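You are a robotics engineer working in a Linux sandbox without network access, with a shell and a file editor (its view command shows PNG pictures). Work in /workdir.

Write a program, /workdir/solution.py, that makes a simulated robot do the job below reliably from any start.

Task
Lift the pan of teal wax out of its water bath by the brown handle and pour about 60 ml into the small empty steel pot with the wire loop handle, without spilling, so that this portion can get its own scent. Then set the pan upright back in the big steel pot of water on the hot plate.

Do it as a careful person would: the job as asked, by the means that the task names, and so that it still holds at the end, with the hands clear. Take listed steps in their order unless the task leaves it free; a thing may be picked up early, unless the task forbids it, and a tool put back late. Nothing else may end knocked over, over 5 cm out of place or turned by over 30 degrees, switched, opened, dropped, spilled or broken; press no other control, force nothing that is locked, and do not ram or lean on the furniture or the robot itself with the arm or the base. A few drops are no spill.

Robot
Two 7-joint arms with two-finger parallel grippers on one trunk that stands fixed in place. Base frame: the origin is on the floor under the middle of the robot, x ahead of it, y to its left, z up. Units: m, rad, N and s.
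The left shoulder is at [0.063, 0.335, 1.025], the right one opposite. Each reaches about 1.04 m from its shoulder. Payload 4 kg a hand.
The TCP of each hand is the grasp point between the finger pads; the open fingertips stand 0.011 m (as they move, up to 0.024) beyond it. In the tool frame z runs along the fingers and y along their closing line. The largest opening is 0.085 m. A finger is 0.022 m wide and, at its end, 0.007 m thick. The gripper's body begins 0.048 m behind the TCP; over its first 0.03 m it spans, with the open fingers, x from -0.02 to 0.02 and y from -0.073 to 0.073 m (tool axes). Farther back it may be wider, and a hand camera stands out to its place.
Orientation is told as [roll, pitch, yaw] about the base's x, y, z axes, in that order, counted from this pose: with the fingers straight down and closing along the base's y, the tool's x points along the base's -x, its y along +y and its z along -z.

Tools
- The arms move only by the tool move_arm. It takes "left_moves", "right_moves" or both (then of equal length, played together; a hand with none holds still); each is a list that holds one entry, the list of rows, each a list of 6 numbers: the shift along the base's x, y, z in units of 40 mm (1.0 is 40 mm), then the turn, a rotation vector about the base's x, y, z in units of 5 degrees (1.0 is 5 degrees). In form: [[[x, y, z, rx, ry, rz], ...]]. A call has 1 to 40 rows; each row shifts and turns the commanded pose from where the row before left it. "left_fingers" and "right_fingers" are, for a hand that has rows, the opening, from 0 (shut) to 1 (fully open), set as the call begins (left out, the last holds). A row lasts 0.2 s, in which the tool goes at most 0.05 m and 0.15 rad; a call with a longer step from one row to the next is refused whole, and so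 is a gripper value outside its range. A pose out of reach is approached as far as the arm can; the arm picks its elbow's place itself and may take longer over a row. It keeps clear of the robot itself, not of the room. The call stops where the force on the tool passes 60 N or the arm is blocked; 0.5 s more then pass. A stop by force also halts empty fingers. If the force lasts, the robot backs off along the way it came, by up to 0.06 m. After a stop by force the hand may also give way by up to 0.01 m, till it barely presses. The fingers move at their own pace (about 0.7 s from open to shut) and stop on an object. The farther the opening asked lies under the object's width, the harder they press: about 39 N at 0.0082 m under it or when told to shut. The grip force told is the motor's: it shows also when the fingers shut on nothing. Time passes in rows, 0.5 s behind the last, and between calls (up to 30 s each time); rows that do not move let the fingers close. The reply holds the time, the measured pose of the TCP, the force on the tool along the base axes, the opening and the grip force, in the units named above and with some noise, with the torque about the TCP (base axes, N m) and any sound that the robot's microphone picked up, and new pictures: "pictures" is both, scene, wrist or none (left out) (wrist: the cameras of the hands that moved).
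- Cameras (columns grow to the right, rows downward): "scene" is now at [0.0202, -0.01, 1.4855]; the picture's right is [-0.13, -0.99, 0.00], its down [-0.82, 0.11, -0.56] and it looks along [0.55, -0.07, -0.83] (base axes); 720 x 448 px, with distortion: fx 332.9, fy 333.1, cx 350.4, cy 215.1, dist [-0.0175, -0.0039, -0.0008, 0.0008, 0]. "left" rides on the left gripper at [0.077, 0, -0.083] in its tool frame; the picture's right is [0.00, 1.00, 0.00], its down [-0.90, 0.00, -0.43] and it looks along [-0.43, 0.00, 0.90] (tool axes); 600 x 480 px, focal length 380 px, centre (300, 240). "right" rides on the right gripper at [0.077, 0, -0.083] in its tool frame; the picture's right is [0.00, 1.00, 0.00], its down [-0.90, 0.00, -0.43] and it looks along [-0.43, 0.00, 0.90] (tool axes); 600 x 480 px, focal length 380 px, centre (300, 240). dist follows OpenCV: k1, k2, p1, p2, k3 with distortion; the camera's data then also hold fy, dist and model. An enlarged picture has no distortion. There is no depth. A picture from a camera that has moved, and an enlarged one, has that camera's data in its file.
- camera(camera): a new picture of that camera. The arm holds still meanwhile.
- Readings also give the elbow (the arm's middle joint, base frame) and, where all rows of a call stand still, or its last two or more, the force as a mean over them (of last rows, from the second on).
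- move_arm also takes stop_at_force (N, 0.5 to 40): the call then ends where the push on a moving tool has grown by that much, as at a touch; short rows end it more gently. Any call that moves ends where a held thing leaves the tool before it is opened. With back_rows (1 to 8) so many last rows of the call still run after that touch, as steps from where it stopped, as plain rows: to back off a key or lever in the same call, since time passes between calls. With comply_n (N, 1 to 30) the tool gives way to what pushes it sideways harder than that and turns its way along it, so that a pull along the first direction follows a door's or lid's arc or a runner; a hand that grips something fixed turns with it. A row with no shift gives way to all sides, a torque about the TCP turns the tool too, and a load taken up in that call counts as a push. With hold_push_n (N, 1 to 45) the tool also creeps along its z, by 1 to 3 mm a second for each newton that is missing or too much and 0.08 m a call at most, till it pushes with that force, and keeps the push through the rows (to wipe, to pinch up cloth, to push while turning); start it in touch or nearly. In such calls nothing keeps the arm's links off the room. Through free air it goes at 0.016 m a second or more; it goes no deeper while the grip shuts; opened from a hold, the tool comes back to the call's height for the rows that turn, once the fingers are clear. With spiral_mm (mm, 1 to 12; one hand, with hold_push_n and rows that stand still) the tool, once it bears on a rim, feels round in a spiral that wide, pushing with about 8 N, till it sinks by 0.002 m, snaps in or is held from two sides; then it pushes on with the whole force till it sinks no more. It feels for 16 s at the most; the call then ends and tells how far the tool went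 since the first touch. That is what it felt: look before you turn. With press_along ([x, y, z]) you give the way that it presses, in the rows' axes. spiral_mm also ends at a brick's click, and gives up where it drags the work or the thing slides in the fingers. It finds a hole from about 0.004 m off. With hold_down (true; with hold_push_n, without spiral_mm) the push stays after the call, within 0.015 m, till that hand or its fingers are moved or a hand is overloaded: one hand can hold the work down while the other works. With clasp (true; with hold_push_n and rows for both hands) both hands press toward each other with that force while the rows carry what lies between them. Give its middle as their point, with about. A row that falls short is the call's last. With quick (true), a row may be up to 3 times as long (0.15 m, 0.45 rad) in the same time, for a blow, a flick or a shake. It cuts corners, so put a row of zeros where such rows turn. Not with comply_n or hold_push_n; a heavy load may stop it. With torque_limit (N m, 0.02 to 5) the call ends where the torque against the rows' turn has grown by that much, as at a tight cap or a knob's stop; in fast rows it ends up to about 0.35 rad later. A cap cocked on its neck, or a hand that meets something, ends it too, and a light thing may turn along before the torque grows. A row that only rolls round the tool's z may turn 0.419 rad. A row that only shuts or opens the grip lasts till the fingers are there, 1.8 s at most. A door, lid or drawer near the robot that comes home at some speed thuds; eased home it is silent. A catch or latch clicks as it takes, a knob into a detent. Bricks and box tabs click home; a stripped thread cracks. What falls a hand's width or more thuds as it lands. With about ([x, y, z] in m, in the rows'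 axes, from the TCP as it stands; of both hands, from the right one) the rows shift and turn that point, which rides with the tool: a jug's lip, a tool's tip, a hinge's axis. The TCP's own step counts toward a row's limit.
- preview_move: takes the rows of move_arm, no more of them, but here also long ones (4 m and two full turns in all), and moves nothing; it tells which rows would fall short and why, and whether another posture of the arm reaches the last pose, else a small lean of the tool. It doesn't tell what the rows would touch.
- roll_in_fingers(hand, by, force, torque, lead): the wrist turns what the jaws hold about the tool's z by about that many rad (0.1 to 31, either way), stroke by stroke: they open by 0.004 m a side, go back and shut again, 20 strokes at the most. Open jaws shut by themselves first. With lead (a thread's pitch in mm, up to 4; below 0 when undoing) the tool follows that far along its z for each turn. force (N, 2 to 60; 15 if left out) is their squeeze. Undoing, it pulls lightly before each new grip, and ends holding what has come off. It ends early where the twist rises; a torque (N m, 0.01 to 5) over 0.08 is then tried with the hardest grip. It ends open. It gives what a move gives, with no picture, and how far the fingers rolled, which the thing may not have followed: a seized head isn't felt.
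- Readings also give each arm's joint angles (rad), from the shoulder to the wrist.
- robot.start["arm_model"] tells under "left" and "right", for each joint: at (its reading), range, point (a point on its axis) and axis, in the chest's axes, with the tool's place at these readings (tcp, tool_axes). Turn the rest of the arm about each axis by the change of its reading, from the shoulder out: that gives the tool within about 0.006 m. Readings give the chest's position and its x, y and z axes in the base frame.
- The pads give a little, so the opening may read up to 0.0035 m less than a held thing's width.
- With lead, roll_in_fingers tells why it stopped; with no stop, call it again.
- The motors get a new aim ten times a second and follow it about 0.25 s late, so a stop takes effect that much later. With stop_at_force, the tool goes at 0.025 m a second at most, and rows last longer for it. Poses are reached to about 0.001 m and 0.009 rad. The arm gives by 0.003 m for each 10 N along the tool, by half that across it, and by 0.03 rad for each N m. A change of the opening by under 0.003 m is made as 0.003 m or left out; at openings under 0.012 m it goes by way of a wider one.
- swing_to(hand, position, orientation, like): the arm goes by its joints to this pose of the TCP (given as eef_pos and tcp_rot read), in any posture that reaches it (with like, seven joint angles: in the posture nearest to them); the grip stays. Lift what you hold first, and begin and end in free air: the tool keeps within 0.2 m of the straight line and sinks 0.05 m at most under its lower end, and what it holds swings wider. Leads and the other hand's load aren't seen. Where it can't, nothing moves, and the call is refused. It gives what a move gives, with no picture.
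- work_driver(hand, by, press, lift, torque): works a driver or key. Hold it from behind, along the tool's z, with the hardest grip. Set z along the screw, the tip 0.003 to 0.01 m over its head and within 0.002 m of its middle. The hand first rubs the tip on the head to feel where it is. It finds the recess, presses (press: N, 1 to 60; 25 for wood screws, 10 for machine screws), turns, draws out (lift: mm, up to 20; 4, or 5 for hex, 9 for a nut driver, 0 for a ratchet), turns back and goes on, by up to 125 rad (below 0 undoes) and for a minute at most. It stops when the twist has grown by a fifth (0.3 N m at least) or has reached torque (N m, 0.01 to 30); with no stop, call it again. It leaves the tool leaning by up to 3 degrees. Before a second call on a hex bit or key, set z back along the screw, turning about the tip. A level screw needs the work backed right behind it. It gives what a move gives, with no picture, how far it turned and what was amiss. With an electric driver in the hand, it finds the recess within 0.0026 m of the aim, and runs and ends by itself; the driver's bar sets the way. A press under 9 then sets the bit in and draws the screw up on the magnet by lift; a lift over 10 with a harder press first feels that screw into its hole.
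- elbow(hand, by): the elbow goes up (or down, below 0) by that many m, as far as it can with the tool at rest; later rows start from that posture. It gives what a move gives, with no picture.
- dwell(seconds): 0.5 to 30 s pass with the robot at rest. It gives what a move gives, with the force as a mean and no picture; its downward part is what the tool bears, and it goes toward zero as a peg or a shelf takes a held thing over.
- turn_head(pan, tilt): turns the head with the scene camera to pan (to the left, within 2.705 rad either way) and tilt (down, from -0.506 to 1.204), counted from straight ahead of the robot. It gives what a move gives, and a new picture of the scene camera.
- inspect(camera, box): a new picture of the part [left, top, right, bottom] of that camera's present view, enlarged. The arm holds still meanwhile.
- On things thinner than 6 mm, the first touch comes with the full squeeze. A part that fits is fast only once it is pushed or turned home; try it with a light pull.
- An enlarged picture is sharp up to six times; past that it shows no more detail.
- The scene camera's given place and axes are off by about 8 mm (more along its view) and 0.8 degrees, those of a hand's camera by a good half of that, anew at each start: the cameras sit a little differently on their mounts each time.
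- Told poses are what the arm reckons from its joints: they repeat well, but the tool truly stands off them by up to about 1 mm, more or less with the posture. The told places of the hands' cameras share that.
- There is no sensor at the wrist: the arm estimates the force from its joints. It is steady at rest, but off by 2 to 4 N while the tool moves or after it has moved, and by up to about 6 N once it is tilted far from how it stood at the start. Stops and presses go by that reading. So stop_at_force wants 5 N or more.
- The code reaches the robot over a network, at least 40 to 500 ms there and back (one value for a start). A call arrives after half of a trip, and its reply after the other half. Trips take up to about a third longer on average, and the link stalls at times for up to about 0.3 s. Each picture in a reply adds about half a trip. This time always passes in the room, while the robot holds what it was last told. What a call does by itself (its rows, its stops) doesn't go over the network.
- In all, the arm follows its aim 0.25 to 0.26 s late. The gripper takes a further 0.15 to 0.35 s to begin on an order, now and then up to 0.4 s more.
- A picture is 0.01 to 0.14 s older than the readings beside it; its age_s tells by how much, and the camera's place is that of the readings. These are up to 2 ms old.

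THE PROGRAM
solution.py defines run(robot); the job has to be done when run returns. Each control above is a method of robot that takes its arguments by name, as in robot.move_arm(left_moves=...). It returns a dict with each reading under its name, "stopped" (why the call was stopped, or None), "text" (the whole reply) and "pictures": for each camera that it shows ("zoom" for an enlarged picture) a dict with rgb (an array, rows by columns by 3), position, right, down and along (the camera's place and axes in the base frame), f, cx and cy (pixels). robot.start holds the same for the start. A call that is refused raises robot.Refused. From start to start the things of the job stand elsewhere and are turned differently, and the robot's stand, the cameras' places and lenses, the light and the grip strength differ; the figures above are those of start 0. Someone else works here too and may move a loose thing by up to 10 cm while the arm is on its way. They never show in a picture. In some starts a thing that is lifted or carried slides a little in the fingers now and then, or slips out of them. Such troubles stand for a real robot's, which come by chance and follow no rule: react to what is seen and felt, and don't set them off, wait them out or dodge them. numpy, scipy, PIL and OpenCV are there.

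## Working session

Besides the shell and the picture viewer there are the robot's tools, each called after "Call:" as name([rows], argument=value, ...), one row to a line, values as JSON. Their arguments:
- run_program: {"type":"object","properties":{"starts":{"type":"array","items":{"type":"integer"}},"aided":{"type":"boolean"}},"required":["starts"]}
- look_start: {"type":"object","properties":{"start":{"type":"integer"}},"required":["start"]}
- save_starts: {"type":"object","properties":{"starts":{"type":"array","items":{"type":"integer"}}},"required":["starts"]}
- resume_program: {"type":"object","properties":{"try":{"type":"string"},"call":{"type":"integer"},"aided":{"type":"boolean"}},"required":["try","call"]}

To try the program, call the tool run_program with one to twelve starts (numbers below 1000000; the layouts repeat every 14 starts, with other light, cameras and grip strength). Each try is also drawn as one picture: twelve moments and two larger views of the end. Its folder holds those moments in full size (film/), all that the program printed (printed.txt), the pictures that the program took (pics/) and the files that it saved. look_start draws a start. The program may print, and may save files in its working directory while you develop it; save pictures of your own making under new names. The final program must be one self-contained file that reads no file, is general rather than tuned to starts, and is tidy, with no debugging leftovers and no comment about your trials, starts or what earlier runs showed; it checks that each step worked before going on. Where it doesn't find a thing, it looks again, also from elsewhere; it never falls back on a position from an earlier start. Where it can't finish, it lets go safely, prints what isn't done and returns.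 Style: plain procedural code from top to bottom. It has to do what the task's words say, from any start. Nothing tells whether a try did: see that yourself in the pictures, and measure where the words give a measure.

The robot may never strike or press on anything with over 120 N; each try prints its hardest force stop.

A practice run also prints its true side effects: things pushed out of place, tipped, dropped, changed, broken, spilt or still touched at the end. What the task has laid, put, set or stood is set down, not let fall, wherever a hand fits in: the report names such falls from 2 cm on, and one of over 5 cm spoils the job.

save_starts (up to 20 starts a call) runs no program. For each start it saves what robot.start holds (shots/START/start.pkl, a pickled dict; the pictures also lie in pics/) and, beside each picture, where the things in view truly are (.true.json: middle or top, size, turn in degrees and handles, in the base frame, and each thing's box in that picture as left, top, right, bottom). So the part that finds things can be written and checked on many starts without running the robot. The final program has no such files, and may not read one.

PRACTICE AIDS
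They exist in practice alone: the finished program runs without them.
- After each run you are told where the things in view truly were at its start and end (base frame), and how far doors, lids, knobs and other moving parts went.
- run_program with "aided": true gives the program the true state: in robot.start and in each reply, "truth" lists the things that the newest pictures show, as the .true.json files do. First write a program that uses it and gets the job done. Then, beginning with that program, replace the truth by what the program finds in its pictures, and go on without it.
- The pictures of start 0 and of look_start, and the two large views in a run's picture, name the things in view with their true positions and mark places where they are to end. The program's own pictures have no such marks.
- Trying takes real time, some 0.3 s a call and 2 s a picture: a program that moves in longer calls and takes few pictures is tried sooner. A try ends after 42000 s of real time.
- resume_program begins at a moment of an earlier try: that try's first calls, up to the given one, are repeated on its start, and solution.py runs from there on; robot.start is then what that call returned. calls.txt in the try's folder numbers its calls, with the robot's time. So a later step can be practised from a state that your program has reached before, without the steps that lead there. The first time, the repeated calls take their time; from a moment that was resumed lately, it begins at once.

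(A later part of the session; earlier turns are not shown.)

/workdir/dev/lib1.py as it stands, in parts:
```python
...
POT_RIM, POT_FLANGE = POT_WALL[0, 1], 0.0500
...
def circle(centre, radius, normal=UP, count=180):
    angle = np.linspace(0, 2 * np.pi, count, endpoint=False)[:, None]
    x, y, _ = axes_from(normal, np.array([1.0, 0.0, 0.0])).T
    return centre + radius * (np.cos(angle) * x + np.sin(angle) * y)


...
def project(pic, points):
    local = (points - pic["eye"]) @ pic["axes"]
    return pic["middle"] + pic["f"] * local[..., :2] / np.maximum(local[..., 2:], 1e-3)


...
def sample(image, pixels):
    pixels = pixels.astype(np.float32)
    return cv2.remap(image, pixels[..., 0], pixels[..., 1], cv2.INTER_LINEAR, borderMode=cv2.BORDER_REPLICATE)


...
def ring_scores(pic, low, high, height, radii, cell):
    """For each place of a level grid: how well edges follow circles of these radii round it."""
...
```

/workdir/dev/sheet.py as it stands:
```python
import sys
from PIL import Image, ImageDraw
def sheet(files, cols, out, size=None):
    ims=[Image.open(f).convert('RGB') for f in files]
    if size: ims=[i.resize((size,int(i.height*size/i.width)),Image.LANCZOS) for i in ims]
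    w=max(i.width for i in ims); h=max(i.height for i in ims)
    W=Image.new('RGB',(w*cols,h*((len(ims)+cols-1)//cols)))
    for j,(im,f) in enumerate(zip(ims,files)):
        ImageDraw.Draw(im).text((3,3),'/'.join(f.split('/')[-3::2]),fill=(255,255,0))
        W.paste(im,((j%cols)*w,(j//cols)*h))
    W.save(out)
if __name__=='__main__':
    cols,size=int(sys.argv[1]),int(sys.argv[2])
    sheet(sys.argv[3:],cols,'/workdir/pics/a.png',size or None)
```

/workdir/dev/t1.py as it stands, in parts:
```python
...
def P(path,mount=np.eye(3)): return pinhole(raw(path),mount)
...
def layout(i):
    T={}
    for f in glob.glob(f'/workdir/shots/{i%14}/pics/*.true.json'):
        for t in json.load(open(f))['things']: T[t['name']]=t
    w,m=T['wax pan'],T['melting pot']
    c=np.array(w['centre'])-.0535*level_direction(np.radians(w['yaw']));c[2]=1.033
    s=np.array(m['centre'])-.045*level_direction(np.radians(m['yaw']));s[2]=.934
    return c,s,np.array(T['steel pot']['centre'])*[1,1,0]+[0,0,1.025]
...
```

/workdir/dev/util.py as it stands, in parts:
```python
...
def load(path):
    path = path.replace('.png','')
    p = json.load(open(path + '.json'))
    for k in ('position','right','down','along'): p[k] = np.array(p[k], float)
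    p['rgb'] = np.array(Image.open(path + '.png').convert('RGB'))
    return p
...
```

View /workdir/pics/a.png

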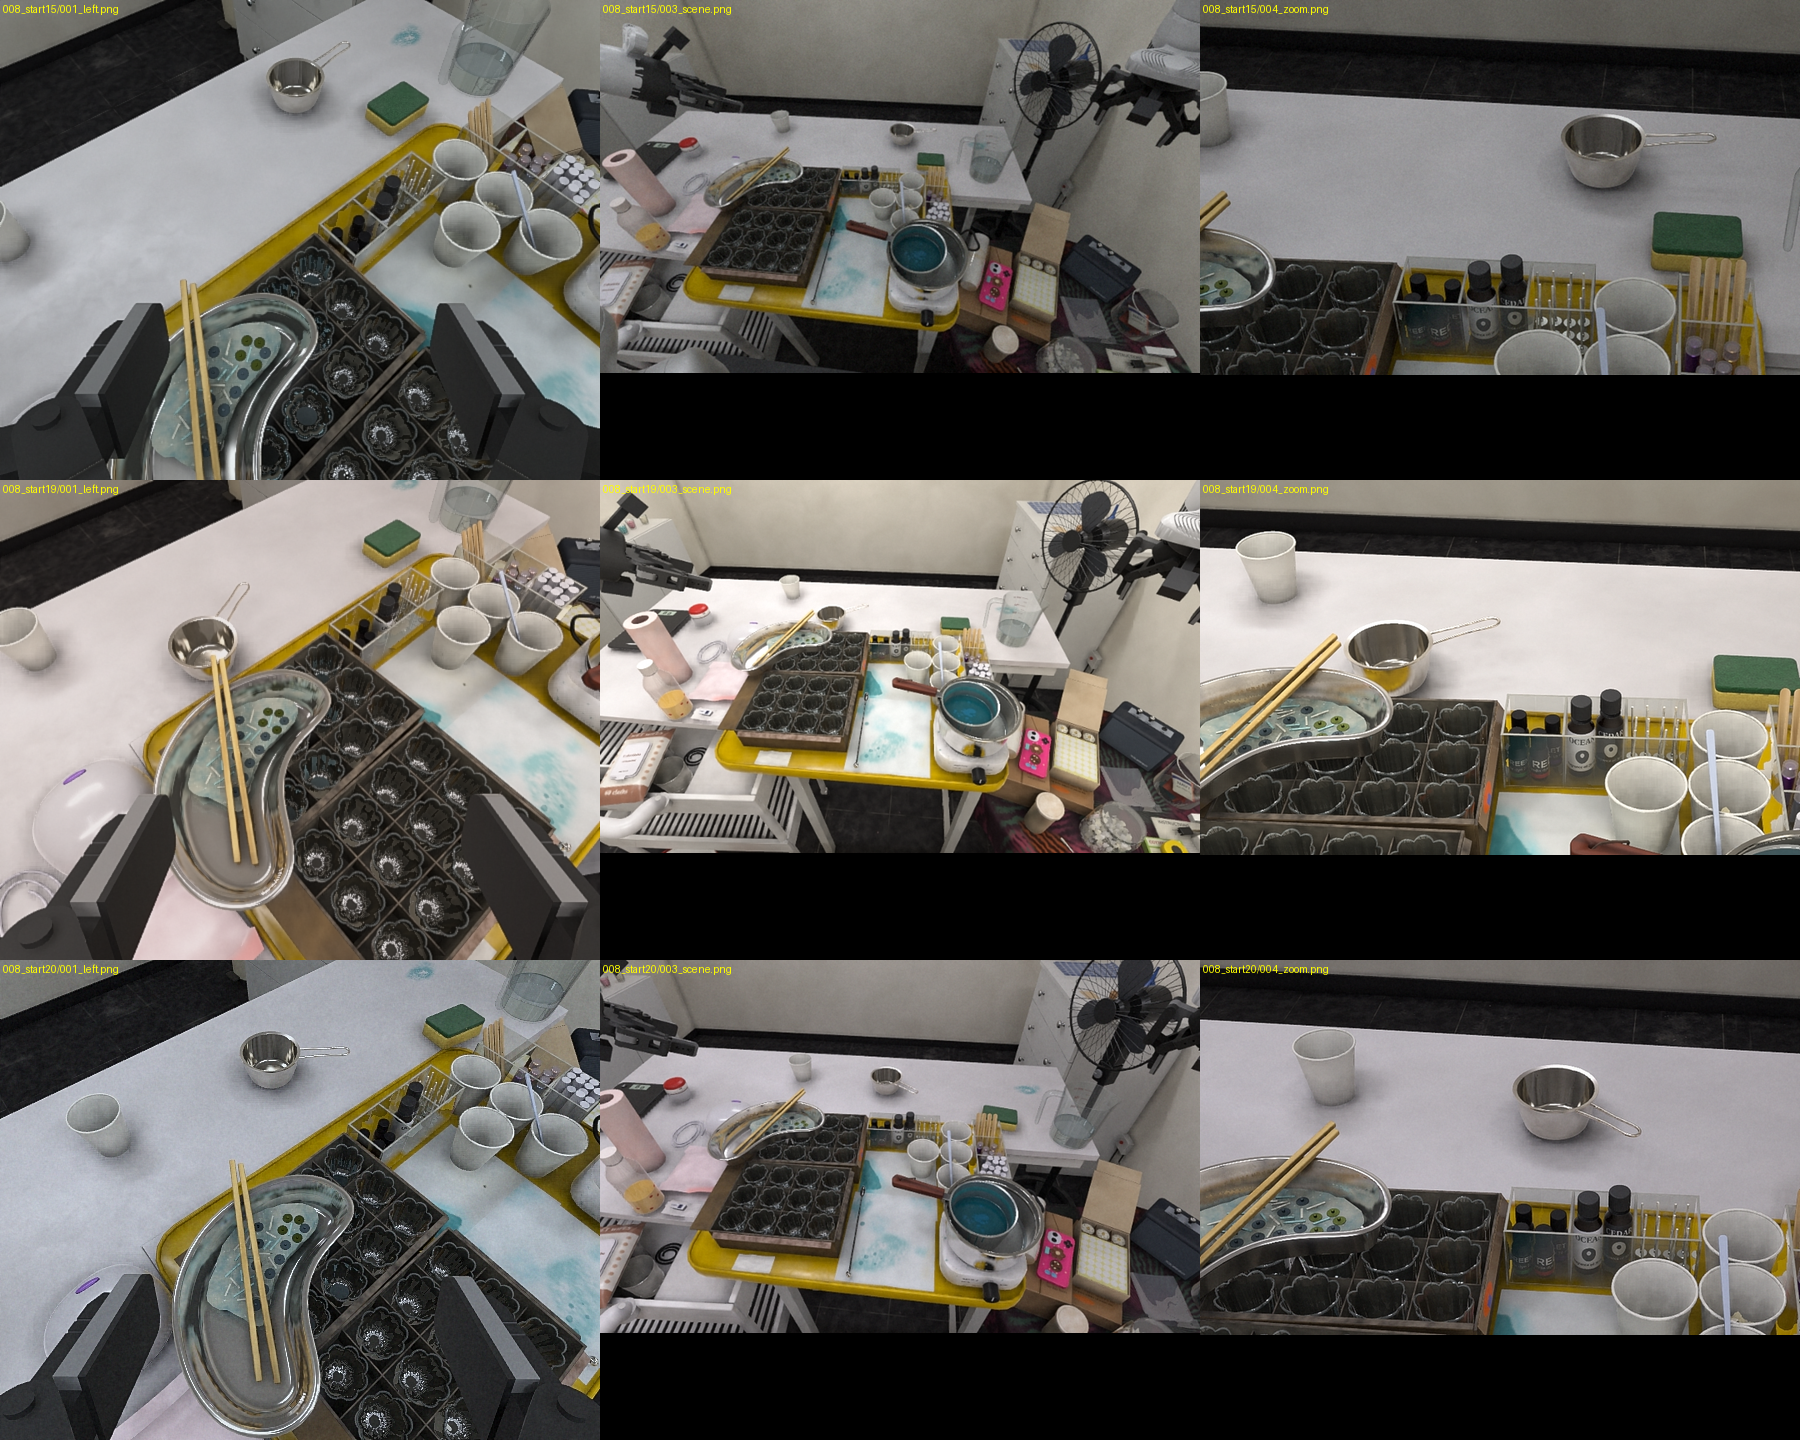

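```bash
cd /workdir/dev; cat > t2.py <<'EOF'
from t1 import *
def peaks(pic,low,high,z,radii,cell,n=3):
    places,score=ring_scores(pic,low,high,z,radii,cell); out=[]
    for _ in range(n):
        at=np.unravel_index(score.argmax(),score.shape); p=places[at]
        g=pic['rgb'].mean(-1)
        ins=np.concatenate([sample(g,project(pic,circle(p,r))[None])[0] for r in (.015,.025,.035)])
        outs=sample(g,project(pic,circle(p,.075))[None])[0]
        out.append((p[:2],round(float(score[at]),2),round(float(np.median(ins)/np.median(outs)),2),round(float(np.std(np.log(ins+20))),2)))
        score=score*(np.linalg.norm(places-p,axis=-1)>.04)
    return out
for i in range(14,21):
    c,s,b=layout(i)
    for n in ('001_left','003_scene','004_zoom'):
        p=P(f'008_start{i}/pics/{n}'); t=time.time()
        o=peaks(p,np.array([.55,-.25,0]),np.array([1.1,.55,0]),.934,(POT_RIM,POT_FLANGE),.002)
        print(i,n,' | '.join(f'{(x[0]-s[:2]).round(3)} {x[1:]}' for x in o),round(time.time()-t,2))
EOF
python3 t2.py
```

```text
14 001_left [0.004 0.002] (0.69, 0.48, 0.31) | [-0.128 -0.33 ] (0.49, 1.17, 0.15) | [-0.16   0.092] (0.44, 1.15, 0.3) 0.08
14 003_scene [0.006 0.008] (0.74, 0.39, 0.19) | [-0.118  0.104] (0.44, 1.72, 0.16) | [ 0.278 -0.504] (0.41, 0.22, 0.07) 0.07
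14 004_zoom [0.008 0.01 ] (0.65, 0.4, 0.15) | [-0.114  0.102] (0.42, 1.49, 0.25) | [0.244 0.282] (0.34, 4.51, 0.19) 0.07
15 001_left [-0.001 -0.002] (0.64, 0.44, 0.23) | [-0.179 -0.286] (0.5, 0.84, 0.06) | [-0.305  0.33 ] (0.41, 1.17, 0.28) 0.07
15 003_scene [ 0.013 -0.002] (0.74, 0.43, 0.12) | [-0.217 -0.286] (0.46, 0.68, 0.07) | [-0.063 -0.014] (0.44, 0.7, 0.13) 0.07
15 004_zoom [ 0.011 -0.004] (0.65, 0.45, 0.12) | [-0.279  0.348] (0.37, 1.6, 0.29) | [-0.065 -0.014] (0.35, 0.73, 0.18) 0.07
16 001_left [-0.001  0.003] (0.63, 0.46, 0.22) | [-0.237 -0.231] (0.5, 1.2, 0.2) | [-0.133 -0.339] (0.49, 0.85, 0.06) 0.07
16 003_scene [-0.009  0.003] (0.61, 0.39, 0.14) | [-0.081 -0.021] (0.47, 0.66, 0.12) | [ 0.157 -0.423] (0.41, 0.52, 0.07) 0.07
16 004_zoom [-0.005  0.003] (0.65, 0.41, 0.16) | [-0.243  0.191] (0.41, 1.64, 0.28) | [-0.143 -0.165] (0.38, 0.39, 0.2) 0.07
17 001_left [-0.006  0.003] (0.68, 0.5, 0.29) | [-0.152 -0.385] (0.49, 0.84, 0.05) | [-0.252 -0.195] (0.45, 1.15, 0.21) 0.07
17 003_scene [-0.026 -0.013] (0.58, 0.42, 0.2) | [-0.21  -0.397] (0.47, 0.7, 0.05) | [-0.172 -0.227] (0.42, 0.4, 0.18) 0.07
17 004_zoom [-0.022 -0.015] (0.66, 0.46, 0.13) | [-0.27   0.205] (0.43, 1.58, 0.27) | [-0.174 -0.229] (0.35, 0.4, 0.22) 0.06
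18 001_left [ 0.006 -0.001] (0.61, 0.46, 0.23) | [-0.218 -0.219] (0.47, 1.19, 0.17) | [-0.258  0.201] (0.44, 1.18, 0.31) 0.06
18 003_scene [-0.028  0.001] (0.6, 0.39, 0.19) | [-0.132 -0.401] (0.47, 0.77, 0.04) | [-0.176 -0.389] (0.45, 0.7, 0.06) 0.07
18 004_zoom [-0.026 -0.001] (0.66, 0.41, 0.17) | [-0.238  0.197] (0.41, 1.56, 0.28) | [-0.14  -0.219] (0.37, 0.4, 0.21) 0.07
19 001_left [-0.006 -0.001] (0.65, 0.49, 0.31) | [-0.142 -0.409] (0.38, 1.13, 0.15) | [-0.026 -0.391] (0.38, 0.44, 0.1) 0.06
19 003_scene [-0.02   0.011] (0.7, 0.37, 0.12) | [-0.144  0.027] (0.44, 1.42, 0.16) | [-0.046 -0.401] (0.39, 0.43, 0.17) 0.07
19 004_zoom [-0.018  0.013] (0.63, 0.37, 0.15) | [-0.144  0.027] (0.42, 1.51, 0.24) | [-0.046 -0.397] (0.33, 0.43, 0.18) 0.07
20 001_left [-0.004  0.001] (0.61, 0.42, 0.21) | [-0.28   0.183] (0.4, 1.02, 0.39) | [-0.364  0.317] (0.36, 0.87, 0.19) 0.07
20 003_scene [0.024 0.001] (0.73, 0.37, 0.12) | [-0.056 -0.011] (0.43, 0.71, 0.13) | [-0.222  0.193] (0.37, 1.68, 0.2) 0.07
20 004_zoom [0.028 0.003] (0.64, 0.4, 0.08) | [-0.056 -0.011] (0.39, 0.77, 0.15) | [-0.222  0.193] (0.37, 1.72, 0.29) 0.07
```

```bash
cd /workdir/dev; cat > t3.py <<'EOF'
from t1 import *
for i in range(14):
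    c,s,b=layout(i); T=[]
    for f in glob.glob(f'/workdir/shots/{i}/pics/*.true.json')+glob.glob(f'/workdir/runs/008_start{i+14}/pics/*.true.json'):
        T+=json.load(open(f))['things']
    seen=set(); out=[]
    for t in T:
        if 'centre' not in t: continue
        k=(t['name'],tuple(t['centre']))
        if k in seen: continue
        seen.add(k)
        if t['centre'][0]-c[0]>.38 and t['name']!='melting pot' or t['name']=='chopstick': out.append((t['name'],(np.array(t['centre'])-[*s[:2],0]).round(2).tolist(),t['size'] if i==0 else ''))
    print(i,s[:2].round(2),(s-c)[:2].round(2),out)
EOF
python3 t3.py; ls ../runs/008_start19/ ../runs/008_start19/film
```

```text
0 [0.8  0.26] [0.42 0.33] []
1 [0.92 0.06] [0.58 0.07] []
2 [0.92 0.22] [0.54 0.23] []
3 [0.89 0.19] [0.55 0.2 ] []
4 [0.9  0.15] [0.52 0.21] []
5 [0.87 0.29] [0.43 0.4 ] []
6 [0.92 0.12] [0.54 0.23] []
7 [ 0.8  -0.01] [0.46 0.05] []
8 [ 0.9  -0.03] [0.57 0.08] []
9 [0.76 0.27] [0.43 0.33] []
10 [0.8  0.26] [0.42 0.27] []
11 [0.83 0.21] [0.5  0.27] []
12 [0.9  0.33] [0.47 0.34] []
13 [0.82 0.15] [0.49 0.26] []
../runs/008_start19/:
calls.txt
film
film.png
pics
printed.txt
solution.py

../runs/008_start19/film:
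00_0s.png
01_0s.png
02_6s.png
03_6s.png
04_6s.png
05_6s.png
06_8s.png
07_8s.png
08_8s.png
09_8s.png
10_9s.png
11_9s.png
```

```bash
cd /workdir/dev; python3 sheet.py 2 600 ../runs/007_start0/pics/{013_left,020_left,024_left,025_zoom}.png
```

```text
(no output)
```

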